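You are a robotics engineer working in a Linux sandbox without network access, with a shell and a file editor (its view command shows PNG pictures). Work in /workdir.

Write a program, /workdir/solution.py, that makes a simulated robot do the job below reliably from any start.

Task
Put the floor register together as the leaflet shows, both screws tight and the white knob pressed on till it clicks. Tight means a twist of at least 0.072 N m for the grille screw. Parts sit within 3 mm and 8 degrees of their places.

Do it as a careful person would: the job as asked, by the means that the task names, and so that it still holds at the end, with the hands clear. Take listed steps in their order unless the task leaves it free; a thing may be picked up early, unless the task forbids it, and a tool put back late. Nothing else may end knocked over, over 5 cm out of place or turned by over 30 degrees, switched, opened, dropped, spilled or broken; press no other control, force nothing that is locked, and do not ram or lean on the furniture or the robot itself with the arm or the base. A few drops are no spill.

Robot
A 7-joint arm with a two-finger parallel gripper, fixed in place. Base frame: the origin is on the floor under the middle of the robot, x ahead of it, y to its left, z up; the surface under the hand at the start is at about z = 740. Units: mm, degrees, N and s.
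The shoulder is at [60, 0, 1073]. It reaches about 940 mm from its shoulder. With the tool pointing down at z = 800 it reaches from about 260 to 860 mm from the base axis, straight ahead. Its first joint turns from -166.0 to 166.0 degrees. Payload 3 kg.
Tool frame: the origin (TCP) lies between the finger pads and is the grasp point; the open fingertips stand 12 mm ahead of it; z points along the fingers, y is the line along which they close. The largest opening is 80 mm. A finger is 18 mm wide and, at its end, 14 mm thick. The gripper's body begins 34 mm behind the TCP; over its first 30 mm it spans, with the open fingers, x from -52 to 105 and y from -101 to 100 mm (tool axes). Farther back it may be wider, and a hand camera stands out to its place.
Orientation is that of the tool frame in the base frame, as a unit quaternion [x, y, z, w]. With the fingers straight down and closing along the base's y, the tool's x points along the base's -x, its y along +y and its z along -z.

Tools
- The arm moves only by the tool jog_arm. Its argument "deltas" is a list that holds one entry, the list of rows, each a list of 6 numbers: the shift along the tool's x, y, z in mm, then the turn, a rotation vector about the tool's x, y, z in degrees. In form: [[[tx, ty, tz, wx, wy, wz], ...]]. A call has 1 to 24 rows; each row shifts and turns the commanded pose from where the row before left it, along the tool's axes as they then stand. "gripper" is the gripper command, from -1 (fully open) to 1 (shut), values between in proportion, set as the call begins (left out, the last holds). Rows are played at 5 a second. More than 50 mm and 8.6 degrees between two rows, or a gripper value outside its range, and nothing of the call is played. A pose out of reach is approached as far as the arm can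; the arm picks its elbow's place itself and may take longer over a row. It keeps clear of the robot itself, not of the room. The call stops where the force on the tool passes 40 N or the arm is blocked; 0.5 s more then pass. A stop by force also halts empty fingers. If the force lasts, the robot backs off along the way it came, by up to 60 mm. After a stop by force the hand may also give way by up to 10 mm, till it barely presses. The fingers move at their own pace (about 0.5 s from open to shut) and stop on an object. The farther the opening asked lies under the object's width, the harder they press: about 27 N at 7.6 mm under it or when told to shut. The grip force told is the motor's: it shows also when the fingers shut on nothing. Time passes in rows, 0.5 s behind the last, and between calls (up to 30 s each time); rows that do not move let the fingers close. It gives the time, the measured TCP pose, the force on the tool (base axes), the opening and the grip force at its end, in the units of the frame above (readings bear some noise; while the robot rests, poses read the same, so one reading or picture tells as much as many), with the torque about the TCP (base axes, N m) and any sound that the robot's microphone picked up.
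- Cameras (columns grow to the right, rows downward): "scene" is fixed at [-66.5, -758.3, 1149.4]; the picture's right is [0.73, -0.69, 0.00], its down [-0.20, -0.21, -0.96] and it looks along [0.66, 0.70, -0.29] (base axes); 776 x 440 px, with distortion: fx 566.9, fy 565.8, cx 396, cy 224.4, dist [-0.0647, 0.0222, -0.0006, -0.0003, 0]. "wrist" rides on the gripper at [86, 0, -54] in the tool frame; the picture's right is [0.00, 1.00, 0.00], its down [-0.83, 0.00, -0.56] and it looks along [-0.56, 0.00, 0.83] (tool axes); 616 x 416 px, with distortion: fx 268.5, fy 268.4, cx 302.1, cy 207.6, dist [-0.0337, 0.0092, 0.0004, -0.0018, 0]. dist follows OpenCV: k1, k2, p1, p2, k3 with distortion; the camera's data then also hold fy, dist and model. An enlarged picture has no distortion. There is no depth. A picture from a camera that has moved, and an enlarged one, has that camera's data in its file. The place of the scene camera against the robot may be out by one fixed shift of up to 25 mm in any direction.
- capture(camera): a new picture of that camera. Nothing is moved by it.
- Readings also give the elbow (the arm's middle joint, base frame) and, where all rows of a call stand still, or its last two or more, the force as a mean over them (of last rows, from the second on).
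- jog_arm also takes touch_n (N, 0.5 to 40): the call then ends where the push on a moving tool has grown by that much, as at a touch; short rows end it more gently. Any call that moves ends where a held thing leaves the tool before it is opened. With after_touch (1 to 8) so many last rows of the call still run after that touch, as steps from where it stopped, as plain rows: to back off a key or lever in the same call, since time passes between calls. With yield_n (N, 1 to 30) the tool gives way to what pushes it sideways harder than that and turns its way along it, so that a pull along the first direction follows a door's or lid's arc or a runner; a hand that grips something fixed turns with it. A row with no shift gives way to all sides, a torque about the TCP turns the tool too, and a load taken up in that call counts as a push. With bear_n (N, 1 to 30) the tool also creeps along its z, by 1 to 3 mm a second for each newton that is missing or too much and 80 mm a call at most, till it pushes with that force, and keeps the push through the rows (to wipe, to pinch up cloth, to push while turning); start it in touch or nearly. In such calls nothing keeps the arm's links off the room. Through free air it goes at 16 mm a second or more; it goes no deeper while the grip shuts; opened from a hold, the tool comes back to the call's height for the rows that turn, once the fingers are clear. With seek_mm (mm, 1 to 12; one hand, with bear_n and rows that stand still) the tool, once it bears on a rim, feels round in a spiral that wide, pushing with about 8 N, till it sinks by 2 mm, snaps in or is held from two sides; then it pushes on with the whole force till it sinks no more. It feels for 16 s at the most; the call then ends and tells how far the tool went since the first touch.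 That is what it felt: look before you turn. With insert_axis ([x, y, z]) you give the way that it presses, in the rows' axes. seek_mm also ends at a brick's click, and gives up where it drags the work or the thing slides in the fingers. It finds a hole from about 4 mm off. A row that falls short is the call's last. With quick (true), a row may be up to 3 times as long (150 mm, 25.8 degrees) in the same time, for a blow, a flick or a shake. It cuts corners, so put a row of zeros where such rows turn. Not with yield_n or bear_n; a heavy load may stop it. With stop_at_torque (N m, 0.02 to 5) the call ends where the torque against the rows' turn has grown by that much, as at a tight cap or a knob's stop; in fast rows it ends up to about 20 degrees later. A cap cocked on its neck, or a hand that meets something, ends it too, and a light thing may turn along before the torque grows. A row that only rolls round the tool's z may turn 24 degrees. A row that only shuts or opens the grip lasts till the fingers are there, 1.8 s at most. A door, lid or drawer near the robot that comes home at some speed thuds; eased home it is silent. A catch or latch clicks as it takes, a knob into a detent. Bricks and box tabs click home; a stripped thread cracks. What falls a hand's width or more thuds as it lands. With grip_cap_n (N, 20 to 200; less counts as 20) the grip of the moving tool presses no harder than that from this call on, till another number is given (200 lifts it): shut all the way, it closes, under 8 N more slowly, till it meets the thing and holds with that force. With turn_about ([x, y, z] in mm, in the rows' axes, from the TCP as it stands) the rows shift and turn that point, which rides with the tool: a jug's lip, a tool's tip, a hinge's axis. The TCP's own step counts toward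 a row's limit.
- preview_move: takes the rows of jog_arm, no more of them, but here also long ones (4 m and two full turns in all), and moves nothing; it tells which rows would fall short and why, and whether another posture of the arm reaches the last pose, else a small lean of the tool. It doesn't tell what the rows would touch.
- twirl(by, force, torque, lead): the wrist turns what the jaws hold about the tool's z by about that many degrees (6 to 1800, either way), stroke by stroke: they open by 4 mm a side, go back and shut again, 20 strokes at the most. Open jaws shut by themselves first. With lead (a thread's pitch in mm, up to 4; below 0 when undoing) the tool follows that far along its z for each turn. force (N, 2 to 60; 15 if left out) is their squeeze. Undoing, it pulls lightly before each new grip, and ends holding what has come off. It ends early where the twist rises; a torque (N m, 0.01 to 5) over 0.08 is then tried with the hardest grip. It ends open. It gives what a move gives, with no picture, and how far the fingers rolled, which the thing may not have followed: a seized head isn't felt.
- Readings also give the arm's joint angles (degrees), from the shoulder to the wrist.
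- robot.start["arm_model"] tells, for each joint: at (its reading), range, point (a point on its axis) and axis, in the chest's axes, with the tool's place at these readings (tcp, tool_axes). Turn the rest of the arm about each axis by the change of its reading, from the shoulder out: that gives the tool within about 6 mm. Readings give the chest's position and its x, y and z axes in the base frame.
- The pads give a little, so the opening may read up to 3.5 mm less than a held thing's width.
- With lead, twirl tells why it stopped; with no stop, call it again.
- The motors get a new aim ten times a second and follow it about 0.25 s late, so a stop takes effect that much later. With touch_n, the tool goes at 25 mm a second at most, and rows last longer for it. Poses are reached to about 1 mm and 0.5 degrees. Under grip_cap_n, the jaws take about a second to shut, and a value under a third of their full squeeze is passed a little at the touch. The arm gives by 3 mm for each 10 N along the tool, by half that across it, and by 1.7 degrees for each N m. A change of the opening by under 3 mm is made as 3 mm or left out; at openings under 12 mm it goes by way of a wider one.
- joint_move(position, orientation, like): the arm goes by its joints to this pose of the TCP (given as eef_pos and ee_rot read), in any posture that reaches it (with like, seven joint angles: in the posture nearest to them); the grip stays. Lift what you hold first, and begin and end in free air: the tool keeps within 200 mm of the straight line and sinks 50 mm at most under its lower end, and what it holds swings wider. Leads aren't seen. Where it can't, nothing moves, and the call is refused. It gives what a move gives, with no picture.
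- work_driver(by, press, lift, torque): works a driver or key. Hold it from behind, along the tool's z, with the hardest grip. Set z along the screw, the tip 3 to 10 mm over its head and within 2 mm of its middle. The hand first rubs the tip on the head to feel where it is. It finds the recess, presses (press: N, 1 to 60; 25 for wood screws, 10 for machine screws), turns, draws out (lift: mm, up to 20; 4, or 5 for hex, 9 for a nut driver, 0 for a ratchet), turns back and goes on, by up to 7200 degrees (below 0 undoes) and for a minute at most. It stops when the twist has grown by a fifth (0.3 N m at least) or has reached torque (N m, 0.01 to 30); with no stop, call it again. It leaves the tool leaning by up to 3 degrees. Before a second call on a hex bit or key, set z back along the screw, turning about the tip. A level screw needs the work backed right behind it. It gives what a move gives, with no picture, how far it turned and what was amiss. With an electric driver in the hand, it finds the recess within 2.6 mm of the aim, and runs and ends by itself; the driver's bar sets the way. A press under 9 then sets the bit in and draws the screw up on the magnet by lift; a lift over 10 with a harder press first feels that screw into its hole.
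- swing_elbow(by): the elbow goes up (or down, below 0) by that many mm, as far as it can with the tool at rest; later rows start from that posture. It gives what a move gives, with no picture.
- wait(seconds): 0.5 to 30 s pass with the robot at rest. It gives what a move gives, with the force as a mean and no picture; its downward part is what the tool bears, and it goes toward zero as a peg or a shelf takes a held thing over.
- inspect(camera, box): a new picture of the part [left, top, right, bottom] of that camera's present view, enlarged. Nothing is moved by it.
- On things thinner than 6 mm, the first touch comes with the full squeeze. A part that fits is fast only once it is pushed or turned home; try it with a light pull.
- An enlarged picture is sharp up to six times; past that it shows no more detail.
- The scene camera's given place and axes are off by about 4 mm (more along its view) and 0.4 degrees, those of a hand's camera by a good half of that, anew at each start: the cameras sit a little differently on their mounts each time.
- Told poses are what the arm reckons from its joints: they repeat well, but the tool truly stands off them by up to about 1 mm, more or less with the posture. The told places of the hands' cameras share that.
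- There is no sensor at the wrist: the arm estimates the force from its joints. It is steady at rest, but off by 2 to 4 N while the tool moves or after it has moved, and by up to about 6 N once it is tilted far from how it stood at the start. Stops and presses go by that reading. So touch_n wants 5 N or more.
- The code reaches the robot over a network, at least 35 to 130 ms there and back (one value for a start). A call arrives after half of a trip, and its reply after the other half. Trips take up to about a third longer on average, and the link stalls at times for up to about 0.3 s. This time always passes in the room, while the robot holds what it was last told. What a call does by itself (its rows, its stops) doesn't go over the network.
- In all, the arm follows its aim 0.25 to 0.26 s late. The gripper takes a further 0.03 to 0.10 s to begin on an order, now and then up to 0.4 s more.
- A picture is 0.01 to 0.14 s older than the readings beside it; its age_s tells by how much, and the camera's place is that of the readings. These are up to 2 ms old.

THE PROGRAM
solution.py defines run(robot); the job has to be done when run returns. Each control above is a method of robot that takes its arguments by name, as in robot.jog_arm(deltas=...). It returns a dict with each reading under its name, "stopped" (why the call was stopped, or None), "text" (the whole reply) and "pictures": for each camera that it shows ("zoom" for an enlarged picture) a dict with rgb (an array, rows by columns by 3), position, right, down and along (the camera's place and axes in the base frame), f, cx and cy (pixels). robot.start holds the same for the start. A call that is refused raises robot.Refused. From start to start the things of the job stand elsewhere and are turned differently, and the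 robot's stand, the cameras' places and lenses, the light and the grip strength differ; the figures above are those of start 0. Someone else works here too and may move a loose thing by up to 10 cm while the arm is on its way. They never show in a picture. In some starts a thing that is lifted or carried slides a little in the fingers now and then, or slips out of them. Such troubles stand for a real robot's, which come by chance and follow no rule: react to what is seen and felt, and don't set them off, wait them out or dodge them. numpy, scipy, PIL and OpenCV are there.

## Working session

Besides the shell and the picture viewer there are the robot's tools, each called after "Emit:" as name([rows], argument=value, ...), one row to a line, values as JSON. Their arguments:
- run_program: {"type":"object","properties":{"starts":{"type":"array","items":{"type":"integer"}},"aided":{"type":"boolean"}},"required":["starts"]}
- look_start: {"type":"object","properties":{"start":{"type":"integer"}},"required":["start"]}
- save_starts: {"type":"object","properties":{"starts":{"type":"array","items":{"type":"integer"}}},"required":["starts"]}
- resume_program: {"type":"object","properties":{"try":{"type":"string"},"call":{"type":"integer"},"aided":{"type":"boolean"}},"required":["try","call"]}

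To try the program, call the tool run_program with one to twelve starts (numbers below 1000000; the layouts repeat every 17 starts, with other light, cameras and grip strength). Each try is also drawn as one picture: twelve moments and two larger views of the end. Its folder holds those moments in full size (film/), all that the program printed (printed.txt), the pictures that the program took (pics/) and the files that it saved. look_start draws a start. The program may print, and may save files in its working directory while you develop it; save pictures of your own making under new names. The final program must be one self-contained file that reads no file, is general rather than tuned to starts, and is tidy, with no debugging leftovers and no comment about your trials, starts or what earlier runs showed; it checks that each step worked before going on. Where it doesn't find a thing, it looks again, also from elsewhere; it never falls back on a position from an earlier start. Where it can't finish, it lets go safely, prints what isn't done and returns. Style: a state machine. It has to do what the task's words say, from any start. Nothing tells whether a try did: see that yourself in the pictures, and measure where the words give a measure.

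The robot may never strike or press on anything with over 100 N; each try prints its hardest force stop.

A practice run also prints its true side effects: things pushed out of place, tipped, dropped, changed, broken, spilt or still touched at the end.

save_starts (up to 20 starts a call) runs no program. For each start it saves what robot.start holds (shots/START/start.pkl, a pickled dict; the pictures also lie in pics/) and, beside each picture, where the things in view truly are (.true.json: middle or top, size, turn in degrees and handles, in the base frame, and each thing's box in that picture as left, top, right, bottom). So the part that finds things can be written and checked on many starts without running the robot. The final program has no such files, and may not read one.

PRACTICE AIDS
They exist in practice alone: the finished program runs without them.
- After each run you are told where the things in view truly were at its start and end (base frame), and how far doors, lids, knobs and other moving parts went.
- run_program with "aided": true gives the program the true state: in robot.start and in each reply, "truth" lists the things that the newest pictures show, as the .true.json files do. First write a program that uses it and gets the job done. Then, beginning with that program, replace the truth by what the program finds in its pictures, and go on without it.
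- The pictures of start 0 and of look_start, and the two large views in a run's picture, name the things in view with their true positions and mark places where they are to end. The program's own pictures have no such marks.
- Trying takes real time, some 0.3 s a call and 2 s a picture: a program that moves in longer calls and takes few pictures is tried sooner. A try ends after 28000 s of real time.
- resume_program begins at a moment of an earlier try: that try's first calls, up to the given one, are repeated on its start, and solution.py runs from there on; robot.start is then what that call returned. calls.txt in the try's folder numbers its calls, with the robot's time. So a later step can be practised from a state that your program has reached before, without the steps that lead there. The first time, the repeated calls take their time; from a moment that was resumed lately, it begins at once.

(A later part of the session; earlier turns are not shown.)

```bash
cd /workdir && cat dev/p5_steps.py
```

```text
# ---------------------------------------------------------------- the job

SLOTS = [-126.0 + 42 * k for k in range(7)]
HOLES = [-163.0, 163.0]
LEDGE, BAR_LEVEL, GRILLE_LEVEL, PLATE, KNOB_LEVEL, STEM_TOP = 12.0, 19.0, 50.0, 61.0, 63.0, 72.0
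HEAD_HEIGHT, KNOB_HEIGHT = 4.0, 18.0
HOLE_TO_END, STAND_FLOOR = 14.4, 5.0
# How far a thing may be raised, rolled and pitched, and still be taken in the usual way.
LEANS = {"grille": (3.5, 2.5, 1.2), "tie bar": (4, 11, 2.5), "knob": (5, 8, 5)}
THREAD_PITCH, THREAD_LENGTH = 0.8, 5.0
TIGHT = 0.15
MOST_SLANT = 4.0
MOST_VISITS = 9


class Job(Hands):
    """A state machine: each step does one thing, checks it and names the next step.

    A step that names none leaves the choice to next_task.
    """

    def __init__(self, robot):
        super().__init__(robot)
        self.frame, self.grille = None, None
        self.fitted = {}
        self.suspect = None
        self.empty_holes = list(HOLES)
        self.loose_heads = {}
        self.driver_home = None
        self.done = set()

    def wanted(self):
        counts = {"grille": 1, "tie bar": 1, "driver": 1, "louver": len(self.empty_slots()),
                  "knob": 1, "block": 1}
        return {kind: 0 if kind in self.done else count for kind, count in counts.items()}

    def empty_slots(self):
        return [x for x in SLOTS if x not in self.fitted]

    def in_frame(self, x, z):
        return nudged(self.frame, [x, 0, z, 0, 0, 0])

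    # -- the frame

    def find_frame(self):
        arm, camera = self.arm, self.camera
        arm.go(raised(arm.aim, max(0, 400 - arm.height)), gripper=-1.0)
        for azimuth in (0, 40, -40, 80, -80):
            area = flat_pose(*(turn_z(azimuth) @ [500, 0, 0])[:2], azimuth)
            arm.go(camera.vantage(area[:3, 3], 560, azimuth, 85))
            picture = camera.take()
            plan = Plan([picture], raised(area, 50), (380, 600), 3)
            for pose, _ in plan.search(FRAME_WALLS, range(0, 180, 3), 14, 80, 3, 0.2):
                fit = fit_shape(FRAME, [picture], pose, FLAT, 12, slack=2)
                if fit.score > 0.55 and self.measure_frame(fit.pose, picture):
                    return self.look_round
        raise Trouble("the frame is not in sight")

    def measure_frame(self, pose, overview):
        arm, camera = self.arm, self.camera
        if pose[:2, 1] @ pose[:2, 3] < 0:
            pose = nudged(pose, [0, 0, 0, 0, 0, 180])
        wood = overview.project(apply(pose, skin(box(450, (-250, 100), 0), 15)))
        camera.tint = [float(np.median(sample(hue, wood[overview.shows(wood)])))
                       for hue in overview.hues()]
        above = camera.vantage(apply(pose, [0, 0, RIM_HEIGHT]), 300, yaw_of(pose) + 90, 88)
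        for x, y, least in ((0, 0, 0.7), (-380, -150, 0.68), (380, -150, 0.65), (-300, -250, 0.6), (0, 0, 0.5)):
            if not self.calibrated:
                arm.go(shifted(above, pose[:3, :3] @ [x, y, 0]))
                self.calibrated = camera.calibrate(least)
        if not self.calibrated:
            raise Trouble("the fingertips are not seen well enough to place the camera")
        arm.go(above)
        picture = self.close_up(FRAME, pose, 12)
        fit = fit_shape(FRAME_RIM, [picture], pose, (8, 8, 3, 0, 0, 8), 10, slack=0.8)
        if fit.score < 0.7:
            return False
        pose = raised(fit.pose, TABLE - fit.pose[2, 3])
        self.bench = Bench(pose)
        self.frame = max((pose, nudged(pose, [0, 0, 0, 0, 0, 180])),
                         key=lambda frame: self.post_glint(picture, frame))
        self.bench.add("frame", self.frame)
        return True

    @staticmethod
    def post_glint(picture, frame):
        """How bright the posts' tops are, were the frame to face this way."""
        tops = [[x - 17 + side + across, y, 27.5] for x in SLOTS for side in (-6.8, 6.8)
                for y in (-48.5, 48.5) for across in (-0.7, 0, 0.7)]
        return -sample(picture.tone("dark"), picture.project(apply(frame, tops))).mean()

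    def look_round(self):
        self.survey()
        if any(len(self.bench.all(kind)) < count for kind, count in self.wanted().items()
               if kind != "block"):
            self.survey()
        for bar in self.bench.all("tie bar"):
            self.note_stand(bar)

    # -- louvers

    def plan_louver(self, louver):
        """(cost, grasp, opening): a grip across the fork that also reaches an empty slot."""
        offers = []
        for side, tilt in itertools.product((0, 180), (0, -10, 8)):
            seated = make_pose([0, 0, 18], hand_down(side, tilt))
            strain = min(self.arm.strain(self.in_frame(x, LEDGE) @ seated) for x in self.empty_slots())
            for height, roll in ((18, 0), (23, 0), (23, 4), (23, -4), (23, 9), (23, -9)):
                hold = make_pose([0, 0, height], hand_down(side, tilt, roll))
                cost = abs(tilt) / 4 + abs(roll) / 2 + (height - 18) / 2 + 6 * strain ** 2
                if strain < 1:
                    offers.append((cost, louver.pose @ hold, 32))
        return self.cheapest(offers, [louver])

    def clear_slot(self):
        """A louver did not go in: another may have fallen into the frame there."""
        self.stray, self.suspect = self.suspect, None

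    def take_louver(self):
        louvers = self.need("louver")
        plans = [(self.plan_louver(louver), louver) for louver in louvers]
        plans = [(plan, louver) for plan, louver in plans if plan]
        if not plans:
            raise self.lose(self.chance.choice(louvers), "no louver lies handy")
        (_, grasp, _), louver = max(plans, key=lambda pair: self.arm.strain(
            self.in_frame(0, LEDGE) @ inverse(pair[1].pose) @ pair[0][1]) - 0.02 * pair[0][0])
        hold = inverse(louver.pose) @ grasp
        self.travel(raised(grasp, 65), width=32)
        self.refit(louver, LOUVER, [self.close_up(LOUVER, louver.pose, 12)])
        self.take_hold(louver, louver.pose @ hold, (9, 14))
        self.centre_hold()
        self.arm.rise(25)
        return self.seat_louver

    def refit_frame(self, picture, hiders):
        """The frame as this posture of the arm sees it; only its sides are seen well."""
        fit = fit_shape(FRAME_RIM, [picture], self.frame, (0, 2, 0.5, 0, 0.3, 0.2), 3, hiders, 0.6)
        return nudged(self.frame, offset(self.frame, fit.pose) * [0, 1, 0, 0, 0, 1] * (fit.score > 0.5))

    def seat_louver(self):
        arm = self.arm
        slot = min(self.empty_slots(), key=lambda x: arm.strain(self.hand_for(self.in_frame(x, LEDGE))))
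        self.travel(self.hand_for(self.in_frame(slot, RIM_HEIGHT + 25)))
        for along, aside in ((0, 0), (0, 0), (1.5, 1), (-1.5, -1), (0, 2), (0, -2)):
            arm.go(self.hand_for(self.in_frame(slot, RIM_HEIGHT + 7)), step=10)
            picture = self.camera.take(apply(self.in_frame(slot, RIM_HEIGHT), box(40, 66, (0, 15))))
            self.check_hold(ROD, picture, (3, 0.5, 3, 2, 0, 0.3), least=0.6)
            frame = self.refit_frame(picture, LOUVER.placed(arm.pose @ self.held.pose))
            seat = nudged(frame, [slot + along, aside, LEDGE, 0, 0, 0])
            arm.settle(self.hand_for(raised(seat, RIM_HEIGHT - LEDGE + 3)), (1.5, 0.4, 1.5))
            if not arm.feel(-(RIM_HEIGHT - LEDGE - 3) * UP, 10, step=3):
                arm.feel(-9 * UP)
            if (arm.pose @ self.held.pose)[2, 3] < seat[2, 3] + 1.8:
                break
        else:
            self.suspect = Thing("louver", self.in_frame(slot, LEDGE))
            raise Trouble("the louver does not go down into its notches")
        self.let_go(26, 60)
        if not self.louver_seated(slot, self.close_up(LOUVER, seat, 10)):
            raise Trouble("the louver is not seen in its notches")
        self.suspect = None
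        self.note_fitted("louver", self.in_frame(slot, LEDGE))

    def louver_seated(self, slot, picture):
        """Whether the picture, or else a nearer one, shows a louver in this slot's notches."""
        seat = self.in_frame(slot, LEDGE)

        def shown(picture):
            fit = fit_shape(LOUVER, [picture], seat, (4, 1, 0, 0, 0, 4), 5, UPPER_WALLS.placed(self.frame))
            miss = offset(seat, fit.pose)
            return fit.score > 0.35 and fit.count > 30 and abs(miss[0]) < 3.5 and abs(miss[5]) < 3

        return shown(picture) or shown(self.view(seat[:3, 3], 200, None, 88, 80, 60))

    def unseated_louver(self):
        """A slot whose louver is not seen in its notches, or None."""
        picture = self.view(self.in_frame(0, LEDGE)[:3, 3], 290, yaw_of(self.bench.pose) + 90, 88, 175, 80)
        return next((slot for slot in SLOTS if not self.louver_seated(slot, picture)), None)

    def check_louvers(self):
        slot = self.unseated_louver()
        if slot is not None:
            self.bench.forget(self.fitted[slot])
            self.stray = Thing("louver", self.fitted.pop(slot).pose)
            raise Trouble("a louver does not lie in its notches")
        return self.take_bar

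    # -- tie bar

    def note_stand(self, bar):
        """A bar that is off the table sits in its stand."""
        if bar.place[2] > TABLE + 2.5:
            self.bench.forget(*self.bench.all("stand"))
            self.bench.add("stand", raised(bar.pose, TABLE - bar.place[2]))

    def plan_bar(self, bar):
        offers = []
        for end, tilt in itertools.product((0, 180), (0, -10)):
            hold = make_pose([0, 0, 37], hand_down(end, tilt))
            strain = min(self.arm.strain(self.bar_seat(way) @ hold) for way in (0, 180))
            offers.append((abs(tilt) / 4 + 6 * strain ** 2, bar.pose @ hold, 26, hold))
        return self.cheapest(offers, [bar])

    def take_bar(self):
        bar = self.need("tie bar")[0]
        facing = heading(bar.place)
        side = facing + wrap(yaw_of(bar.pose) + 90 - facing, 180)
        picture = self.view(apply(bar.pose, BAR.middle), 250, side, 55, span=160)
        self.refit(bar, BAR, [picture], (8, 8, 0, 3, 0, 8), least=0.45)
        plan = self.plan_bar(bar)
        if plan is None:
            raise self.lose(bar, "the tie bar does not stand handy")
        _, grasp, width, hold = plan
        self.travel(raised(grasp, 60), width)
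        picture = self.camera.take(apply(bar.pose, box(100, 25, (0, 54))))
        self.refit(bar, BAR, [picture], (0, 3, 0, 3, 0, 2), 4, 0.45)
        bar.pose = flat_pose(*bar.place[:2], yaw_of(bar.pose), bar.place[2])
        self.note_stand(bar)
        self.take_hold(bar, bar.pose @ hold, (1.5, 6))
        self.centre_hold((0, 0, 37))
        self.arm.rise(25, step=4)
        return self.seat_bar

    def bar_seat(self, way, frame=None):
        return nudged(self.frame if frame is None else frame, [0, 0, BAR_LEVEL, 0, 0, way])

    def lower_bar(self, way, along, aside):
        """Lowers the bar so far off its seat; tells how high over the seat it stopped."""
        arm = self.arm
        arm.go(self.hand_for(raised(self.bar_seat(way), 24)), step=8)
        picture = self.camera.take()
        fit = fit_shape(BAR, [picture], arm.pose @ self.held.pose, (0, 0.5, 0, 0.3, 0, 1), 2)
        if fit.score > 0.5:
            self.held.pose = inverse(arm.pose) @ fit.pose
        seat = nudged(self.bar_seat(way, self.refit_frame(picture, [])), [along, aside, 0, 0, 0, 0])
        arm.settle(self.hand_for(raised(seat, 19)), (0.6, 0.5, 1.5), touch_n=12)
        gap = 19
        for _ in range(2):
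            if gap > 15:
                arm.feel(-(gap + 3) * UP, 10)
                gap = (arm.pose @ self.held.pose)[2, 3] - seat[2, 3]
        return gap

    def seat_bar(self):
        """A bar that stops high is on the forks and is tried aside; one on the pins, along."""
        way = min((0, 180), key=lambda way: self.arm.strain(self.hand_for(self.bar_seat(way))))
        self.travel(self.hand_for(raised(self.bar_seat(way), 60)))
        alongs, asides = [-3, 3, -1.5, 1.5], [-2.2, 2.2, -1.2, 1.2]
        along, aside, gaps = 0, 0, {}
        while True:
            gap = gaps[along, aside] = self.lower_bar(way, along, aside)
            if gap > 9 and asides:
                aside = asides.pop()
            elif 3 < gap <= 9 and alongs:
                along = alongs.pop()
            else:
                break
        # The bar may have slid in the fingers; then its seat is where it went deepest.
        if gap > 3 and self.lower_bar(way, *min(gaps, key=lambda at: gaps[at] + abs(at[0]) / 2)) > 9:
            raise Trouble("the tie bar does not go down onto the pins")
        self.let_go(24, 60)
        self.note_fitted("tie bar", self.bar_seat(0))

    def bar_seated(self):
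        seat = self.bar_seat(0)
        for aside, elevation in ((90, 50), (110, 60)):
            picture = self.view(apply(seat, BAR.middle), 230, yaw_of(self.bench.pose) + aside, elevation, 160)
            fit = fit_shape(BAR_BACK, [picture], seat, (4, 0.8, 4, 0, 2, 0.5), 5)
            miss = offset(seat, fit.pose)
            if fit.score > 0.4 and abs(miss[0]) < 3 and abs(miss[2]) < 3.5 and abs(miss[4]) < 1.6:
                return True
        return False

    def check_bar(self):
        if not self.bar_seated():
            self.done.remove("tie bar")
            raise self.lose(self.bench.all("tie bar")[0], "the tie bar does not sit on the pins")
        return self.clear_screws
```

```bash
cd /workdir && cat dev/p2_parts.py dev/p3_arm.py
```

```text
# ---------------------------------------------------------------- the parts

def both_sides(tone, corners, axis):
    return (tone, corners), (tone, corners * np.where(np.arange(3) == axis, -1, 1))


RIM_HEIGHT = 56.0
FRAME = Shape(("dark", box(153, 55, (0, 55.2))), ("dark", box(173, 14, (53, 55.2))),
              sharp=lambda points: points[:, 2] > 52.5)
FRAME_RIM = Shape(*[("black", corners) for _, corners in FRAME.solids], sharp=FRAME.sharp)
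FRAME_WALLS = Shape(*both_sides("dark", box(153, (46, 55), (0, RIM_HEIGHT)), 1),
                    *both_sides("dark", box((145, 153), 55, (0, RIM_HEIGHT)), 0))
UPPER_WALLS = Shape(*both_sides(None, box((150, 153), 55, (20, RIM_HEIGHT)), 0))
LOUVER = Shape(("brass", drum(1, [(-51, 2.6), (51, 2.6)], (-17.1, 0, 2.5))),
               ("pale", box((-15, 20), 44.2, (0, 1.2))), (None, box(8.5, 6.5, (0, 21))))
BLADE = Shape(("pale", box(17.5, 44.2, (0, 1.2))))
ROD = Shape(LOUVER.solids[0], LOUVER.solids[2])
BAR = Shape(("red", box(138, 2, (1, 19))), ("red", box(7.5, 2, (18, 42.7))),
            ("red", box(2.5, 2, (42, 54))))
BAR_BACK = Shape(*BAR.solids, sharp=lambda points: points[:, 2] > 17)
STEM_END = Shape(("lit red", box(2.9, 2, (53, 53.1))))
GRILLE = Shape(*both_sides("copper", box(174.5, (47, 68.8), (7, 11)), 1),
               *both_sides("copper", box(146, (47, 50), (2, 11)), 1),
               *both_sides("copper", box((143.8, 174.5), 68.8, (7, 11)), 0),
               *both_sides("copper", box(31, (4.1, 11), (8, 11)), 1),
               *both_sides("copper", box((30, 146), 5.3, (6.5, 11)), 0),
               *both_sides("copper", box((30.2, 34), 47, (7, 11)), 0))
GRILLE_RIM = Shape(("copper", box(174.3, 68.7, (7, 11))))
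KNOB = Shape(("pale", drum(2, [(17.8, 8.05), (18, 8)])))
KNOB_FOOT = Shape(("pale", drum(2, [(0, 9.6), (14, 9.6)], sides=48)),
                  sharp=lambda points: points[:, 2] < 0.2)
KNOB_BODY = Shape(("white", drum(2, [(0, 9.95), (14.2, 10), (18, 7.6)], sides=48)))
# A screw's origin is the middle of its head; x runs toward its tip.
SCREW = Shape(("brass", drum(0, [(-2, 3.5), (-0.8, 4.4), (2, 4.4)])),
              ("brass", drum(0, [(2, 2.3), (16.9, 2.3), (18, 1.7)])))
HEAD = Shape(SCREW.solids[0])
CROWN = Shape(SCREW.solids[0], sharp=lambda points: points[:, 0] < 0)
HOLE = Shape(("shade", drum(2, [(-0.55, 3.0), (-0.5, 3.0)])))
SCREW_LIE = (0, 0, 4.4, 0, 9, 0)
# The driver's origin is the point of its axis where it is gripped; x runs toward its tip.
DRIVER = Shape(("brass", drum(0, [(-25, 5.1), (-22, 12.2), (-17, 16), (-10, 16.2)])),
               ("dark", drum(0, [(-10, 16.2), (27, 16.5), (53.5, 11.6)])),
               ("brass", drum(0, [(53.5, 11.6), (71, 12.8), (76, 10)])),
               ("steel", drum(0, [(76, 2.7), (173.5, 2.7), (178.5, 0.8)])))
DRIVER_LIE = (0, 0, 16.2, 0, 1.8, 0)
DRIVER_CAPS = Shape(DRIVER.solids[0], DRIVER.solids[2],
                    sharp=lambda points: np.abs(points[:, 0] - 22) > 32.5)
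BIT = Shape((None, drum(0, [(-100, 2.7), (-16, 2.7)])),
            ("shade", drum(0, [(-15, 2.95), (-8, 2.95), (0, 0.4)])))
TIPS = {"screw": 18.0, "driver": 178.5, "knob": 0.0}
BLOCK = Shape(("sallow", box(45, 18, (0, 19))))
# The leaflet is known by the four drawings in its lower row; its origin is under its front edge.
LEAFLET_LEAN = make_pose([0, 0, 0], turn([-26.7, 0, 0]))
LEAFLET = Shape(*[("shade", apply(LEAFLET_LEAN, [[x, 0, up] for x, up in drawing])) for drawing in (
    ((-195, 62), (-112, 38), (-103, 68), (-186, 89)), ((-99, 12), (2, 12), (2, 74), (-99, 97)),
    ((9, 76), (88, 50), (99, 80), (18, 101)), ((107, 52), (197, 52), (197, 88), (107, 88)))])


def fingertips(width):
    """The rounded ends of both fingers, in the tool's axes."""
    side = [(8.5, -9), (8.5, 8), (7.6, 11.1), (5.6, 12.3), (3, 12.5)]
    tip = np.array([[s * x, y, z] for x, z in side for s in (1, -1)
                    for y in (width / 2, width / 2 + 11)])
    return [tip, tip * [1, -1, 1]]


def finger_solids(width):
    """All of the fingers that can hide something from the wrist camera."""
    pad = box(9, (width / 2, width / 2 + 15), (-10, 12.5))
    shank = box(11, (width / 2, width / 2 + 27), (-36, -9))
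    return [solid * [1, side, 1] for solid in (pad, shank) for side in (1, -1)]


def skin(corners, pitch):
    """Points all over the faces of a box."""
    low, high = corners.min(0), corners.max(0)
    counts = np.ceil((high - low) / pitch).astype(int) + 1
    shares = np.stack(np.meshgrid(*[np.linspace(0, 1, n) for n in counts]), -1).reshape(-1, 3)
    return low + shares[np.any((shares == 0) | (shares == 1), 1)] * (high - low)


@functools.lru_cache(maxsize=None)
def hand_skin(width):
    """Points over the fingers, the gripper's body, its plug, the camera and the wrist."""
    inner = width / 2
    finger = np.concatenate([skin(box(6, (inner, inner + 14), (9, 12.5)), 4),
                             skin(box(8.5, (inner, inner + 14), (-9, 10)), 4),
                             skin(box(10, (inner + 2, inner + 19), (-20, -9)), 6),
                             skin(box(11, (inner + 2, inner + 27), (-34, -20)), 7)])
    return np.concatenate([finger, finger * [1, -1, 1],
                           skin(box(22, 101, (-48, -34)), 8), skin(box(27, 101, (-68, -48)), 12),
                           skin(box(32, 101, (-130, -68)), 16),
                           skin(box((-52, -32), 20, (-95, -46)), 10),
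                           skin(box((68, 108), 20, (-80, -37)), 10),
                           skin(box((32, 70), 20, (-90, -55)), 14),
                           skin(box(55, 55, (-290, -130)), 28)])


# The room that each kind of thing takes, as boxes in its own axes.
BULK = {
    "frame": [box(153, 55, (0, RIM_HEIGHT)), box(173, 14, (0, RIM_HEIGHT)),
              box(115, 75, (0, 12)), box(175, 30, (0, 12))],
    "leaflet": [box(212, (-2, 120), (0, 300))],
    "wall": [box((-900, -585), (30, 200), (0, 1200))],
    "grille": [box(175, 69, (0, 11))],
    "tie bar": [box(138, 2, (0, 20)), box(8, 5, (0, 54))],
    "stand": [box(122, 20, (0, 18))],
    "driver": [box((-24, 81), 17, 17), box((81, 180), 4, 4)],
    "louver": [box((-20, -14), 51, (0, 5.2)), box((-15, 20), 44.5, (0, 1.5)), box(8, 6, (0, 21))],
    "knob": [box(10, 10, (0, 18))],
    "block": [box(46, 19, (0, 19))],
    "screw": [box((-2, 18), 4.5, 4.5)],
    "head": [box(5, 5, (0, 9))],
}
BULK["fitted louver"] = BULK["louver"]
TABLE_TOP = box((-575, 555), (-272, 395), 999)
HOLLOWS = {"frame": box(150, 49, 500), "grille": box(30, 47, 500)}


# ---------------------------------------------------------------- arm and camera

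def way(start, goal, step, turn_step=8.0, fewest=0.5):
    """Poses from start to goal; the hand turns the way that its last joint allows."""
    swing = hand_yaw(goal) - hand_yaw(start)
    if np.linalg.norm(offset(start, goal)[3:]) < 30:
        swing = wrap(swing)
    lean = turn_vector(start[:3, :3].T @ turn_z(-swing) @ goal[:3, :3])
    shift = goal[:3, 3] - start[:3, 3]
    count = math.ceil(max(np.linalg.norm(shift) / step, math.hypot(swing, np.linalg.norm(lean))
                          * (1.4 if abs(swing) > 5 < np.linalg.norm(lean) else 1) / turn_step, fewest))
    return [make_pose(start[:3, 3] + shift * share,
                      turn_z(swing * share) @ start[:3, :3] @ turn(lean * share))
            for share in np.arange(1, count + 1) / count]


class Arm:
    """Moves the tool. pose is where it stands, aim where it was last sent."""

    def __init__(self, robot):
        self.robot = robot
        self.sounds = []
        self.caution = 1.0
        self.take(robot.start)
        self.aim = self.pose
        self.wrist_range = robot.start["arm_model"]["range"][6]
        chest = np.array(robot.start["chest position"], float)
        self.shoulder = chest + robot.start["arm_model"]["point"][1] @ np.array(
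            robot.start["chest axes"], float)

    def take(self, reply):
        self.reply = reply
        self.pose = make_pose(reply["eef_pos"], Rotation.from_quat(reply["ee_rot"]).as_matrix())
        self.width = float(reply["grip_width"])
        if reply.get("heard"):
            self.sounds.append(str(reply["heard"]))

    @property
    def height(self):
        return self.pose[2, 3] - TABLE

    def strain(self, pose):
        """0 for a pose that is easy to reach; above 1 for one that is likely out of reach."""
        fingers = pose[:3, 2]
        back = self.shoulder - (pose[:3, 3] - 207 * fingers)
        back -= 88 * unit(back - (back @ fingers) * fingers)
        stretch = np.linalg.norm(back)
        twist = abs(hand_yaw(pose) - heading(pose[:3, 3]) - 45)
        slope = math.acos(min(1, (stretch ** 2 + 48200) / (786 * stretch))) + math.asin(back[2] / stretch)
        bend = math.degrees(slope + math.atan2(-fingers[:2] @ unit(back[:2]), -fingers[2]))
        return self.caution * max(0, (stretch - 670) / 44, (300 - stretch) / 80, (twist - 125) / 31,
                                  (bend - 98) / 27)

    def play(self, poses, **options):
        """Runs through the poses and tells why it stopped early, or None."""
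        for first in range(0, len(poses), 24):
            chunk = [self.aim] + poses[first:first + 24]
            rows = [offset(a, b).tolist() for a, b in zip(chunk, chunk[1:])]
            self.take(self.robot.jog_arm(deltas=[rows], **options))
            self.aim = chunk[-1]
            if self.reply["stopped"]:
                self.aim = self.pose
                return self.reply["stopped"]
        return None

    def rest(self, seconds=0.5):
        self.take(self.robot.wait(seconds=seconds))

    def go(self, *goals, step=40.0, turn_step=8.0, **options):
        """Through free air to the goals, one after the other."""
        poses = [self.aim]
        for goal in goals:
            poses += way(poses[-1], goal, step, turn_step)
        stopped = self.play(poses[1:] + poses[-1:] * 2, **options)
        if stopped:
            raise Trouble(f"the arm stopped: {stopped}")
        miss = offset(self.pose, self.aim)
        if np.linalg.norm(miss[:3]) > 5 or np.linalg.norm(miss[3:]) > 2.5:
            self.aim = self.pose
            if np.linalg.norm(miss[:3]) > 15 or np.linalg.norm(miss[3:]) > 5:
                raise OutOfReach("the arm did not reach its pose")

    def settle(self, goal, within=(0.7, 0.5, 0.8), tries=4, **options):
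        """Goes to a near goal and corrects until the readings agree with it."""
        self.go(goal, step=10, **options)
        for _ in range(tries):
            miss = offset(self.pose, goal)
            if np.all(np.abs(miss[:3]) < within) and np.linalg.norm(miss[3:]) < 0.4:
                break
            self.go(nudged(self.aim, miss), step=10, **options)

    def feel(self, shift, force=8.0, step=1.5):
        """Moves by shift unless the tool meets something; tells whether it did."""
        stopped = self.play(way(self.aim, shifted(self.aim, shift), step), touch_n=force)
        if stopped and self.slipped():
            raise Trouble(f"the arm stopped: {stopped}")
        return bool(stopped)

    def slipped(self):
        return "left the tool" in str(self.reply["stopped"])

    def do(self, control, **options):
        """Runs a control that moves the arm by itself, and gives what it told."""
        self.take(getattr(self.robot, control)(**options))
        self.aim = self.pose
        return self.reply["text"]

    def unwind(self):
        """Rolls the hand until its last joint is well clear of its stops."""
        excess = self.reply["joint angles"][6] - np.mean(self.wrist_range)
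        roll = np.clip(excess, -100, 100) - excess
        self.play([nudged(self.aim, [0, 0, 0, 0, 0, roll * share])
                   for share in (0.2, 0.4, 0.6, 0.8, 1, 1, 1)])

    def rise(self, height, step=12.0):
        self.go(raised(self.aim, height), step=step)

    def grip(self, width):
        self.play([self.aim] * 3, gripper=float(np.clip(1 - width / 40, -1, 1)))
        return self.width


class Camera:
    """The wrist camera. mount is its pose in the tool's axes."""

    def __init__(self, robot, arm):
        self.robot, self.arm = robot, arm
        self.shot = robot.start["pictures"]["wrist"]
        self.mount = inverse(arm.pose) @ self.told_pose(self.shot)
        self.roll = np.eye(3)
        self.tint = (0.0, 0.0)

    @staticmethod
    def told_pose(shot):
        axes = np.stack([shot["right"], shot["down"], shot["along"]], 1)
        return make_pose(shot["position"], Rotation.from_matrix(axes).as_matrix())

    def shoot(self, points):
        """The whole view, or an enlarged part of it that holds the points."""
        if points is not None:
            lens = Lens(self.shot, self.arm.pose @ self.mount)
            pixels = np.clip(lens.project(points), 0, lens.size)
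            low, high = pixels.min(0), pixels.max(0)
            size = lens.size * max(1 / 6, np.max((high - low) / lens.size))
            corner = np.clip((low + high - size) / 2, 0, lens.size - size)
            if size[0] < 0.9 * lens.size[0]:
                window = [int(v) for v in np.r_[corner, corner + size]]
                return self.robot.inspect(camera="wrist", box=window), "zoom"
        return self.robot.capture(camera="wrist"), "wrist"

    def take(self, points=None):
        self.arm.rest()
        reply, name = self.shoot(points)
        shot, hand = reply["pictures"][name], self.arm.pose
        pose = make_pose(apply(hand, self.mount[:3, 3]), self.told_pose(shot)[:3, :3] @ self.roll)
        return Picture(shot, pose, self.tint,
                       [apply(hand, solid) for solid in finger_solids(self.arm.width)])

    def calibrate(self, least):
        """Finds the camera's place on the hand from the open fingertips; tells whether it did."""
        width, mount = self.arm.width, self.mount
        picture = self.take(apply(self.arm.pose, box(14, width / 2 + 12, (-9, 17))))
        picture.pose, picture.hiders = np.eye(4), []

        def near_pads(points):
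            points = apply(mount, points)
            return (np.abs(points[:, 1]) < width / 2 + 8) & (points[:, 2] > -6)

        tips = Shape(*[("dark", apply(inverse(mount), tip)) for tip in fingertips(width)],
                     sharp=near_pads)
        fit = best_fit(fit_shape(tips, [picture], make_pose(guess), (3, 3, 4, 0, 0, 0.3), 4, slack=0.25)
                       for guess in itertools.product((0, 3.5, -3.5), (0, 3.5, -3.5), (0, 6, -6)))
        if fit.score > least:
            self.mount = mount @ inverse(fit.pose)
            self.roll = self.roll @ fit.pose[:3, :3].T
        return fit.score > least

    def vantage(self, target, distance, yaw, elevation):
        """The hand's pose from which the camera looks at the target."""
        ahead = angle_between(self.mount[:3, 2], UP)
        rot = hand_down(yaw, 90 - ahead - elevation)
        return make_pose(target - rot @ (self.mount[:3, 3] + distance * self.mount[:3, 2]), rot)


# ---------------------------------------------------------------- the bench

class Thing:
    def __init__(self, kind, pose):
        self.kind, self.pose = kind, pose
        self.setbacks = 0

    @property
    def place(self):
        return self.pose[:3, 3]

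    def boxes(self):
        pose = self.pose @ LEAFLET_LEAN if self.kind == "leaflet" else self.pose
        return [(pose, corners) for corners in BULK[self.kind]]

    def solids(self, margin=0.0):
        return [apply(pose, corners + margin * np.sign(corners - corners.mean(0)))
                for pose, corners in self.boxes()]

    def gaps(self, points):
        return np.min([box_gaps(corners, apply(inverse(pose), points))
                       for pose, corners in self.boxes()], 0)

    def distance(self, points, hollow=False):
        """The least distance of the points from this thing; below zero inside it."""
        gaps = self.gaps(points)
        if hollow and self.kind in HOLLOWS:
            gaps = np.maximum(gaps, -box_gaps(HOLLOWS[self.kind], apply(inverse(self.pose), points)))
        return float(gaps.min())


class Bench:
    """What is known to stand on the table. pose lies under the frame, y away from the robot."""

    def __init__(self, pose):
        self.pose = pose
        self.things = [Thing("wall", pose)]

    def at(self, x, y, z=0.0):
        return apply(self.pose, [x, y, z])

    def bears(self, points):
        """Which points lie over the table."""
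        return box_gaps(TABLE_TOP, apply(inverse(self.pose), points)) < 0

    def all(self, kind):
        return [thing for thing in self.things if thing.kind == kind]

    def add(self, kind, pose):
        self.things.append(Thing(kind, pose))
        return self.things[-1]

    def forget(self, *things):
        self.things = [thing for thing in self.things if thing not in things]

    def hiders(self, but=(), margin=0.0):
        return [solid for thing in self.things if thing not in but and thing.kind != "wall"
                for solid in thing.solids(margin)]

    def hides(self, point, eye):
        """Whether the register or the leaflet stands in the line of sight to a point outside it."""
        sights = [thing.gaps(np.linspace(point, eye, 60)) for thing in self.things
                  if thing.kind in ("frame", "grille", "leaflet")]
        return any(gaps[0] > 0 and gaps.min() < min(gaps[0] - 1, 6) for gaps in sights)

    def level_under(self, point):
        """The height of the surface that a small thing at this point rests on."""
        level = TABLE
        for solid in self.hiders(self.all("screw")):
            outline = cv2.convexHull(solid[:, :2].astype(np.float32))[:, 0]
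            if solid[:, 2].max() < point[2] - 1 and depth_in(outline, point[None, :2])[0] > -3:
                level = max(level, solid[:, 2].max())
        return level

    def room(self, hand, width, but=(), load=(), spare=0.0):
        """The free room round the hand and its load, 40 at most; spare lifts fingers and load."""
        local = hand_skin(2 * math.ceil(width / 2))
        points = apply(hand, local)
        fingers = local[:, 2] > -15
        points[fingers, 2] += spare
        room = min(40.0, points[~fingers, 2].min() - TABLE)
        if len(load):
            points = np.r_[points, apply(hand, load) + spare * UP]
            room = min(room, points[:, 2].min() - TABLE)
        for thing in self.things:
            if thing not in but:
                corners = np.concatenate(thing.solids())
                reach = max(room, 0)
                near = points[np.all((points > corners.min(0) - reach) & (points < corners.max(0) + reach), 1)]
                if len(near):
                    room = min(room, thing.distance(near, hollow=True))
        return room

    def way_round(self, start, goal, margin):
        """The corners of a short way that keeps from over the register as far as it can."""
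        ends = apply(inverse(self.pose), [start, goal])[:, :2]
        half = np.array([175, 69]) + margin
        posts = [[x, -half[1]] for x in (-half[0], half[0], *ends[:, 0])] + [half, half * [-1, 1]]

        def cost(corners):
            points = np.linspace(corners[:-1], corners[1:], 40)
            over = np.all(np.abs(points) < half - 1, -1).mean(0)
            return np.linalg.norm(np.diff(corners, axis=0), axis=1) @ (1 + 5 * over) + 20 * len(corners)

        corners = min((np.array([ends[0], *via, ends[1]]) for count in (0, 1, 2)
                       for via in itertools.permutations(posts, count)
                       if count < 2 or min(via[0][1], via[1][1]) < 0), key=cost)
        return np.array([self.at(x, y)[:2] for x, y in corners])
```

```bash
cd /workdir && cat dev/p6_screws.py
```

```text
    # -- loose screws

    def find_screws(self, count):
        sought, bench = SOUGHT["screw"], self.bench
        for again in (False, True):
            for x, y in self.lookouts(again) if len(bench.all("screw")) < count else ():
                tiles = [self.snap(bench.at(x, y + along), 230) for along in (-140, 70)]
                hiders = [solid for thing in bench.things for solid in thing.solids(3)[:2]
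                          if thing.kind in ("frame", "leaflet", "driver", "louver", "screw", "head")]
                plan = Plan(tiles, nudged(bench.pose, [np.clip(x, -340, 330), -15, sought.level, 0, 0, 0]),
                            (220, 250), 1, hiders)
                for pose, _ in plan.search(sought.mark, sought.yaws, 5, sought.apart, 3, sought.least):
                    screw = self.locate_screw(apply(pose, [6.5, 0, sought.level]))
                    if screw is not None and all(
                            thing.distance(screw[None, :3, 3]) > 2 for thing in bench.all("screw")):
                        bench.add("screw", screw)
                    if len(bench.all("screw")) >= count:
                        return

    @staticmethod
    def screw_grip(point, level, yaw, tilt, aside):
        """The hand with its fingertips down on this level, beside the point."""
        rot = hand_down(yaw, tilt)
        hand = make_pose(point - rot @ [aside, 0, 8.5], rot)
        return raised(hand, level - apply(hand, fingertips(0)[0])[:, 2].min())

    def plan_shift(self, screw):
        """(cost, grip, opening, aside): any grip on a screw, best across its head."""
        axis, offers, corners = screw.pose[:3, 0], [], apply(screw.pose, SCREW.corners)
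        level = self.bench.level_under(corners[corners[:, 2].argmax()] - 1.5 * UP)
        for yaw in np.r_[heading(axis) + np.arange(0, 360, 15), yaw_of(self.frame) + np.arange(0, 360, 90)]:
            along = abs(hand_down(yaw)[:, 1] @ axis)
            point = screw.place + 8 * min(1, 1.5 * along) * axis
            if point[2] < level + 1:
                point = corners[corners[:, 2] > corners[:, 2].max() - 3.5].mean(0)
            awkward = 8 * along if along < 0.3 else 3 if along > 0.97 else 6
            for tilt, aside in itertools.product((0, 12, -12, 24, -24), (0, 5, -5, 9, -9)):
                cost = (awkward + abs(tilt) / (2 if tilt * aside < 0 else 8) + abs(aside) / 3
                        + 8 * (hand_down(yaw, tilt)[:, 2] @ axis) ** 8 + self.chance.uniform(0, 1.5))
                offers.append((cost, self.screw_grip(point, level, yaw, tilt, aside), 18 + 12 * along, aside))
        return self.cheapest(offers, [screw], 1.5, spare=6)

    def shift_screw(self, screw, plan):
        """Lays a screw where it can be taken for its hole."""
        _, grip, width, aside = plan
        self.travel(raised(grip, 45), width)
        self.pinch(screw, grip, (2, 22), aside)
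        if self.arm.width < 12:
            self.centre_hold()
        self.arm.rise(20, step=5)
        self.put_down(self.screw_bed())

    def screw_bed(self):
        """A pose for the held screw, lying free on the table with room for the leaning hand."""
        hold, offers = self.held.pose, []
        tilt = min((0, -20, 15, -40), key=lambda t: abs((hand_down(0, t) @ hold[:3, 0])[2] + 0.15) + abs(t) / 150)
        points = np.r_[apply(hold, SCREW.corners), fingertips(0)[0]]
        for spot in self.free_spots():
            shade = max(0, 110 - min(thing.distance(spot[None]) for thing in self.bench.things
                                     if thing.kind in ("frame", "leaflet")))
            for yaw in heading(spot) + np.arange(-90, 181, 45):
                rot = hand_down(yaw, tilt)
                hand = make_pose(spot - rot @ hold[:3, 3], rot)
                hand = raised(hand, TABLE - apply(hand, points)[:, 2].min())
                cost = np.linalg.norm(spot - self.arm.pose[:3, 3]) / 60 + 6 * self.arm.strain(hand) + shade / 8
                if cost < 14 and self.bench.room(hand, 30, spare=12) > 10:
                    offers.append((cost, self.leaning_grip(hand @ hold, -30), 18, hand @ hold))
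        plan = self.cheapest(offers, least_room=10, spare=12)
        if plan is None:
            raise Trouble("no free place for the screw")
        return plan[3]

    def leaning_grip(self, screw_pose, tilt):
        """A grip on a lying screw's head that lets its shank stand out beyond the fingertips."""
        return self.screw_grip(screw_pose[:3, 3], TABLE, yaw_of(screw_pose) + 180, tilt, tilt / 12)

    def clear_screws(self):
        """Moves aside any screw that would ride on the grille or be roofed over by it."""
        self.find_screws(len(self.empty_holes))
        grille, frame = self.need("grille")[0], self.bench.all("frame")[0]
        for screw in self.bench.all("screw"):
            top = apply(screw.pose, SCREW.corners)[:, 2].max()
            riding = grille.distance(screw.place[None]) < 12 and top > TABLE + 12
            plan = (riding or frame.distance(screw.place[None]) < 45) and self.plan_shift(screw)
            if plan:
                return self.shift_screw(screw, plan)
            if riding:
                self.bench.forget(screw)
                self.make_stray(grille)
                return self.take_stray
        return self.take_grille

    # -- grille

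    def plan_grille(self, grille):
        offers = []
        for end, roll in itertools.product((0, 180), (0, 3, -3, 6, -6, 9, -9, 13, -13)):
            hold = make_pose([0, 0, 16], hand_down(end, 0, roll))
            strain = min(self.arm.strain(self.grille_seat(way) @ hold) for way in (0, 180))
            offers.append((abs(roll) / 2 + 6 * strain ** 2, grille.pose @ hold, 34, hold))
        return self.cheapest(offers, [grille])

    def take_grille(self):
        grille = self.need("grille")[0]
        side = heading(grille.place) + wrap(yaw_of(grille.pose) + 90 - heading(grille.place), 180)
        picture = self.view(apply(grille.pose, GRILLE.middle), 260, side, 85, span=195, width=60)
        self.refit(grille, GRILLE_RIM, [picture], (8, 8, 1.5, 0, 0, 8))
        plan = self.plan_grille(grille)
        if plan is None:
            raise self.lose(grille, "the grille does not lie handy")
        _, grasp, width, hold = plan
        self.travel(raised(grasp, 60), width)
        self.refit(grille, GRILLE, [self.camera.take()], (2, 2, 1, 0, 0, 0.5), 4, 0.4)
        self.take_hold(grille, grille.pose @ hold, (18, 25))
        self.centre_hold((0, 0, 9))
        self.arm.rise(30, step=3)
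        return self.seat_grille

    def grille_seat(self, way):
        return nudged(self.frame, [0, 0, GRILLE_LEVEL, 0, 0, way])

    def seat_grille(self):
        arm = self.arm
        seat = min(map(self.grille_seat, (0, 180)), key=lambda seat: arm.strain(self.hand_for(seat)))
        self.travel(self.hand_for(raised(seat, 45)))
        for x, y in ((0, 0), (0, 1), (0, -1), (1.5, 0), (-1.5, 0)):
            arm.go(self.hand_for(raised(seat, 28)), step=8)
            self.check_hold(GRILLE, self.camera.take(), (3, 0.7, 3, 4, 4, 1), 8, 0.28)
            arm.settle(self.hand_for(nudged(seat, [x, y, 10, 0, 0, 0])), (0.6, 0.5, 1.5))
            arm.feel(-14 * UP, 10)
            if (arm.pose @ self.held.pose)[2, 3] < seat[2, 3] + 1.8:
                break
        else:
            raise Trouble("the grille does not go down into the frame")
        self.let_go(34, 60)
        self.note_fitted("grille", self.grille_seat(0))

    def check_grille(self):
        grille, seat = self.bench.all("grille")[0], self.grille_seat(0)
        for elevation in (88, 70):
            picture = self.view(apply(seat, GRILLE.middle), 300, yaw_of(self.bench.pose) + 90, elevation, 195, 60)
            fit = fit_shape(GRILLE_RIM, [picture], seat, (3, 3, 1, 0, 0, 2), 5, slack=0.8)
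            miss = offset(seat, fit.pose)
            if fit.score > 0.5 and np.abs(miss).max() < 3:
                self.grille = grille.pose = nudged(seat, miss * [1, 1, 0, 0, 0, 1])
                return self.take_screw
        self.done.remove("grille")
        raise self.lose(grille, "the grille does not sit on the frame")

    # -- screws into their holes

    def hole(self, x, height=0.0):
        return apply(self.grille, [x, 0, PLATE - GRILLE_LEVEL + height])

    def proud(self, x):
        """How far the head in this hole has yet to go down."""
        return self.loose_heads[x][2] - self.hole(x, HEAD_HEIGHT)[2]

    def take_screw(self):
        arm, bench = self.arm, self.bench
        self.find_screws(1)
        if not bench.all("screw"):
            self.stray = Thing("screw", make_pose(self.hole(self.empty_holes[-1])))
            raise Trouble("no screw in sight")
        screw = bench.all("screw")[-1]
        pose = self.locate_screw(apply(screw.pose, [6.5, 0, 0]))
        if pose is None:
            raise self.lose(screw, "the screw is not where it was")
        screw.pose, plan = pose, None
        if pose[2, 3] < TABLE + 8 and abs(pose[2, 0] + 0.15) < 0.25:
            screw.pose = nudged(flat_pose(*pose[:2, 3], yaw_of(pose)), SCREW_LIE)
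            plan = self.cheapest([(0.1 * (35 + tilt), self.leaning_grip(screw.pose, tilt), 18, tilt)
                                  for tilt in (-35, -28, -20)], [screw], 3, spare=6)
        if plan is None or arm.strain(plan[1]) > 0.85:
            plan = self.plan_shift(screw)
            if plan is None:
                self.make_stray(screw)
                return self.push_stray
            return self.shift_screw(screw, plan)
        _, grip, width, tilt = plan
        self.travel(raised(grip, 35), width=26)
        self.refit(screw, SCREW, [self.snap(screw.place, 26)], (4, 4, 0, 0, 0, 10), 4, 0.45)
        screw.pose = nudged(flat_pose(*screw.place[:2], yaw_of(screw.pose)), SCREW_LIE)
        arm.grip(width)
        self.pinch(screw, self.leaning_grip(screw.pose, tilt), (6, 10))
        self.centre_hold()
        arm.rise(20, step=5)
        return self.insert_screw

    def nearest(self, holes):
        return min(holes, key=lambda x: np.linalg.norm(self.hole(x) - self.arm.pose[:3, 3]))

    def find_hole(self, x, picture):
        fit = best_fit(fit_shape(HOLE, [picture], make_pose(self.hole(x + along)), (3, 3, 0, 0, 0, 0), 3)
                       for along in (0, 2.5, -2.5))
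        if fit.score < 0.6:
            raise Trouble("the screw's hole is not in sight")
        return fit.pose[:3, 3]

    def swing_screw(self, x, outward):
        """Brushes the shank against the grille's end until the screw hangs plumb."""
        arm, yaw = self.arm, heading(outward)
        rot = hand_down(yaw)
        start, low, end = (make_pose(self.hole(x, height) + away * outward - rot @ self.held.place, rot)
                           for away, height in ((36, 4.6), (20, 4.6), (HOLE_TO_END - 1.3, 14)))
        self.travel(shifted(start, 10 * outward + 22 * UP))
        arm.settle(start, (1, 1, 0.6), touch_n=12)
        arm.go(low, end, step=2, touch_n=18)
        self.swivelled(0)
        self.tip_is_at(self.find_hole(x, self.snap(self.hole(x), 18)) + HOLE_TO_END * outward, outward)
        arm.go(shifted(arm.aim, 2 * outward), shifted(arm.aim, 2 * outward + 14 * UP), step=4)

    def insert_screw(self):
        arm, x = self.arm, self.nearest(self.empty_holes)
        outward = np.sign(x) * self.grille[:3, 0]
        self.swing_screw(x, outward)
        yaw, mouth, spread = heading(outward), self.hole(x), (2.5, 0.7, 0.3, 0, 8, 2)
        for along, aside in ((0.5, 0), (0.5, 0), (1.3, 0), (0.5, 0.9), (0.5, -0.9), (-0.6, 0)):
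            arm.go(self.upright(mouth + 9 * UP, yaw), step=5)
            picture = self.snap(mouth + 8 * UP, 26)
            self.check_hold(SCREW, picture, spread, 4, 0.72, TIPS["screw"])
            mouth = self.find_hole(x, picture)
            arm.settle(self.upright(mouth + turn_z(yaw) @ [along, aside, 2.5], yaw), (0.4, 0.4, 1))
            touched = arm.feel(-17 * UP, 5, step=1)
            depth = mouth[2] - self.tip()[2]
            log("depth", depth, (self.tip() - mouth) @ turn_z(yaw))
            if 2.5 < depth < 9:
                arm.feel((depth - 12) * UP, 10, step=1)
                depth = mouth[2] - self.tip()[2]
                log("depth then", depth, (self.tip() - mouth) @ turn_z(yaw))
            if not touched:
                raise Trouble("the screw does not reach its thread")
            if depth > 9:
                break
            if depth < 2.5:
                self.tip_is_at(mouth, UP)
                spread = (0.3, 0.7, 2.5, 0, 8, 2)
        else:
            raise Trouble("the screw does not go into its hole")
        self.let_go(18, 30)
        return self.note_screw(x, mouth + (HEAD_HEIGHT + THREAD_LENGTH) * UP)

    def note_screw(self, x, top):
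        """A screw stands in this hole, the top of its head there."""
        self.stray = None
        self.empty_holes.remove(x)
        self.loose_heads[x] = top
        return self.run_in_screw

    def measure_head(self, place):
        """The top of the head of the screw that stands in the hole at this place, or None."""
        mouth = np.r_[place[:2], TABLE + PLATE]
        for aside in (0, 60):
            picture = self.view(mouth + 6 * UP, 130, heading(mouth) + aside, 45, span=26, width=30)
            fit = best_fit(fit_shape(CROWN, [picture], make_pose(mouth + height * UP, turn([0, 90, 0])),
                                     (3, 0.5, 0.5, 0, 0, 0), 3) for height in (2, 4.5, 7))
            if fit.score > 0.78:
                return fit.pose[:3, 3] + 2 * UP
        return None

    def twirl_screw(self, top, turns):
        """Twirls the head whose top is there, with the fingertips just clear of the grille."""
        arm = self.arm
        hand = make_pose([*top[:2], TABLE + PLATE + TIP_REACH], hand_down(heading(top) + 45))
        self.travel(raised(hand, 30), width=24)
        arm.settle(raised(hand, 14), (0.5, 0.5, 1))
        arm.feel(-17 * UP, 6)
        if arm.pose[2, 3] < hand[2, 3] + 2.5:
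            arm.rise(2.5)
            left = 360 * turns
            while left > 150:
                before = arm.reply["time_s"]
                arm.do("twirl", by=min(left, 1800), force=15)
                left -= arm.reply.get("fingers rolled", left)
                if arm.reply["time_s"] < before + 50 or arm.reply["stopped"]:
                    break
            arm.grip(24)
        arm.rise(30)
        arm.unwind()

    def run_in_screw(self):
        """Turns the screw in with the fingers until its head is about down."""
        x = max(self.loose_heads, key=self.proud)
        for _ in range(3):
            if self.proud(x) > 2.4:
                self.twirl_screw(self.loose_heads[x], (self.proud(x) - 1.2) / THREAD_PITCH)
                top = self.measure_head(self.loose_heads[x])
                if top is None:
                    self.empty_holes.append(x)
                    self.stray = Thing("screw", make_pose(self.loose_heads.pop(x)))
                    raise Trouble("the screw is not seen in its hole")
                self.loose_heads[x] = top
        self.bench.add("head", make_pose(self.hole(x)))
```

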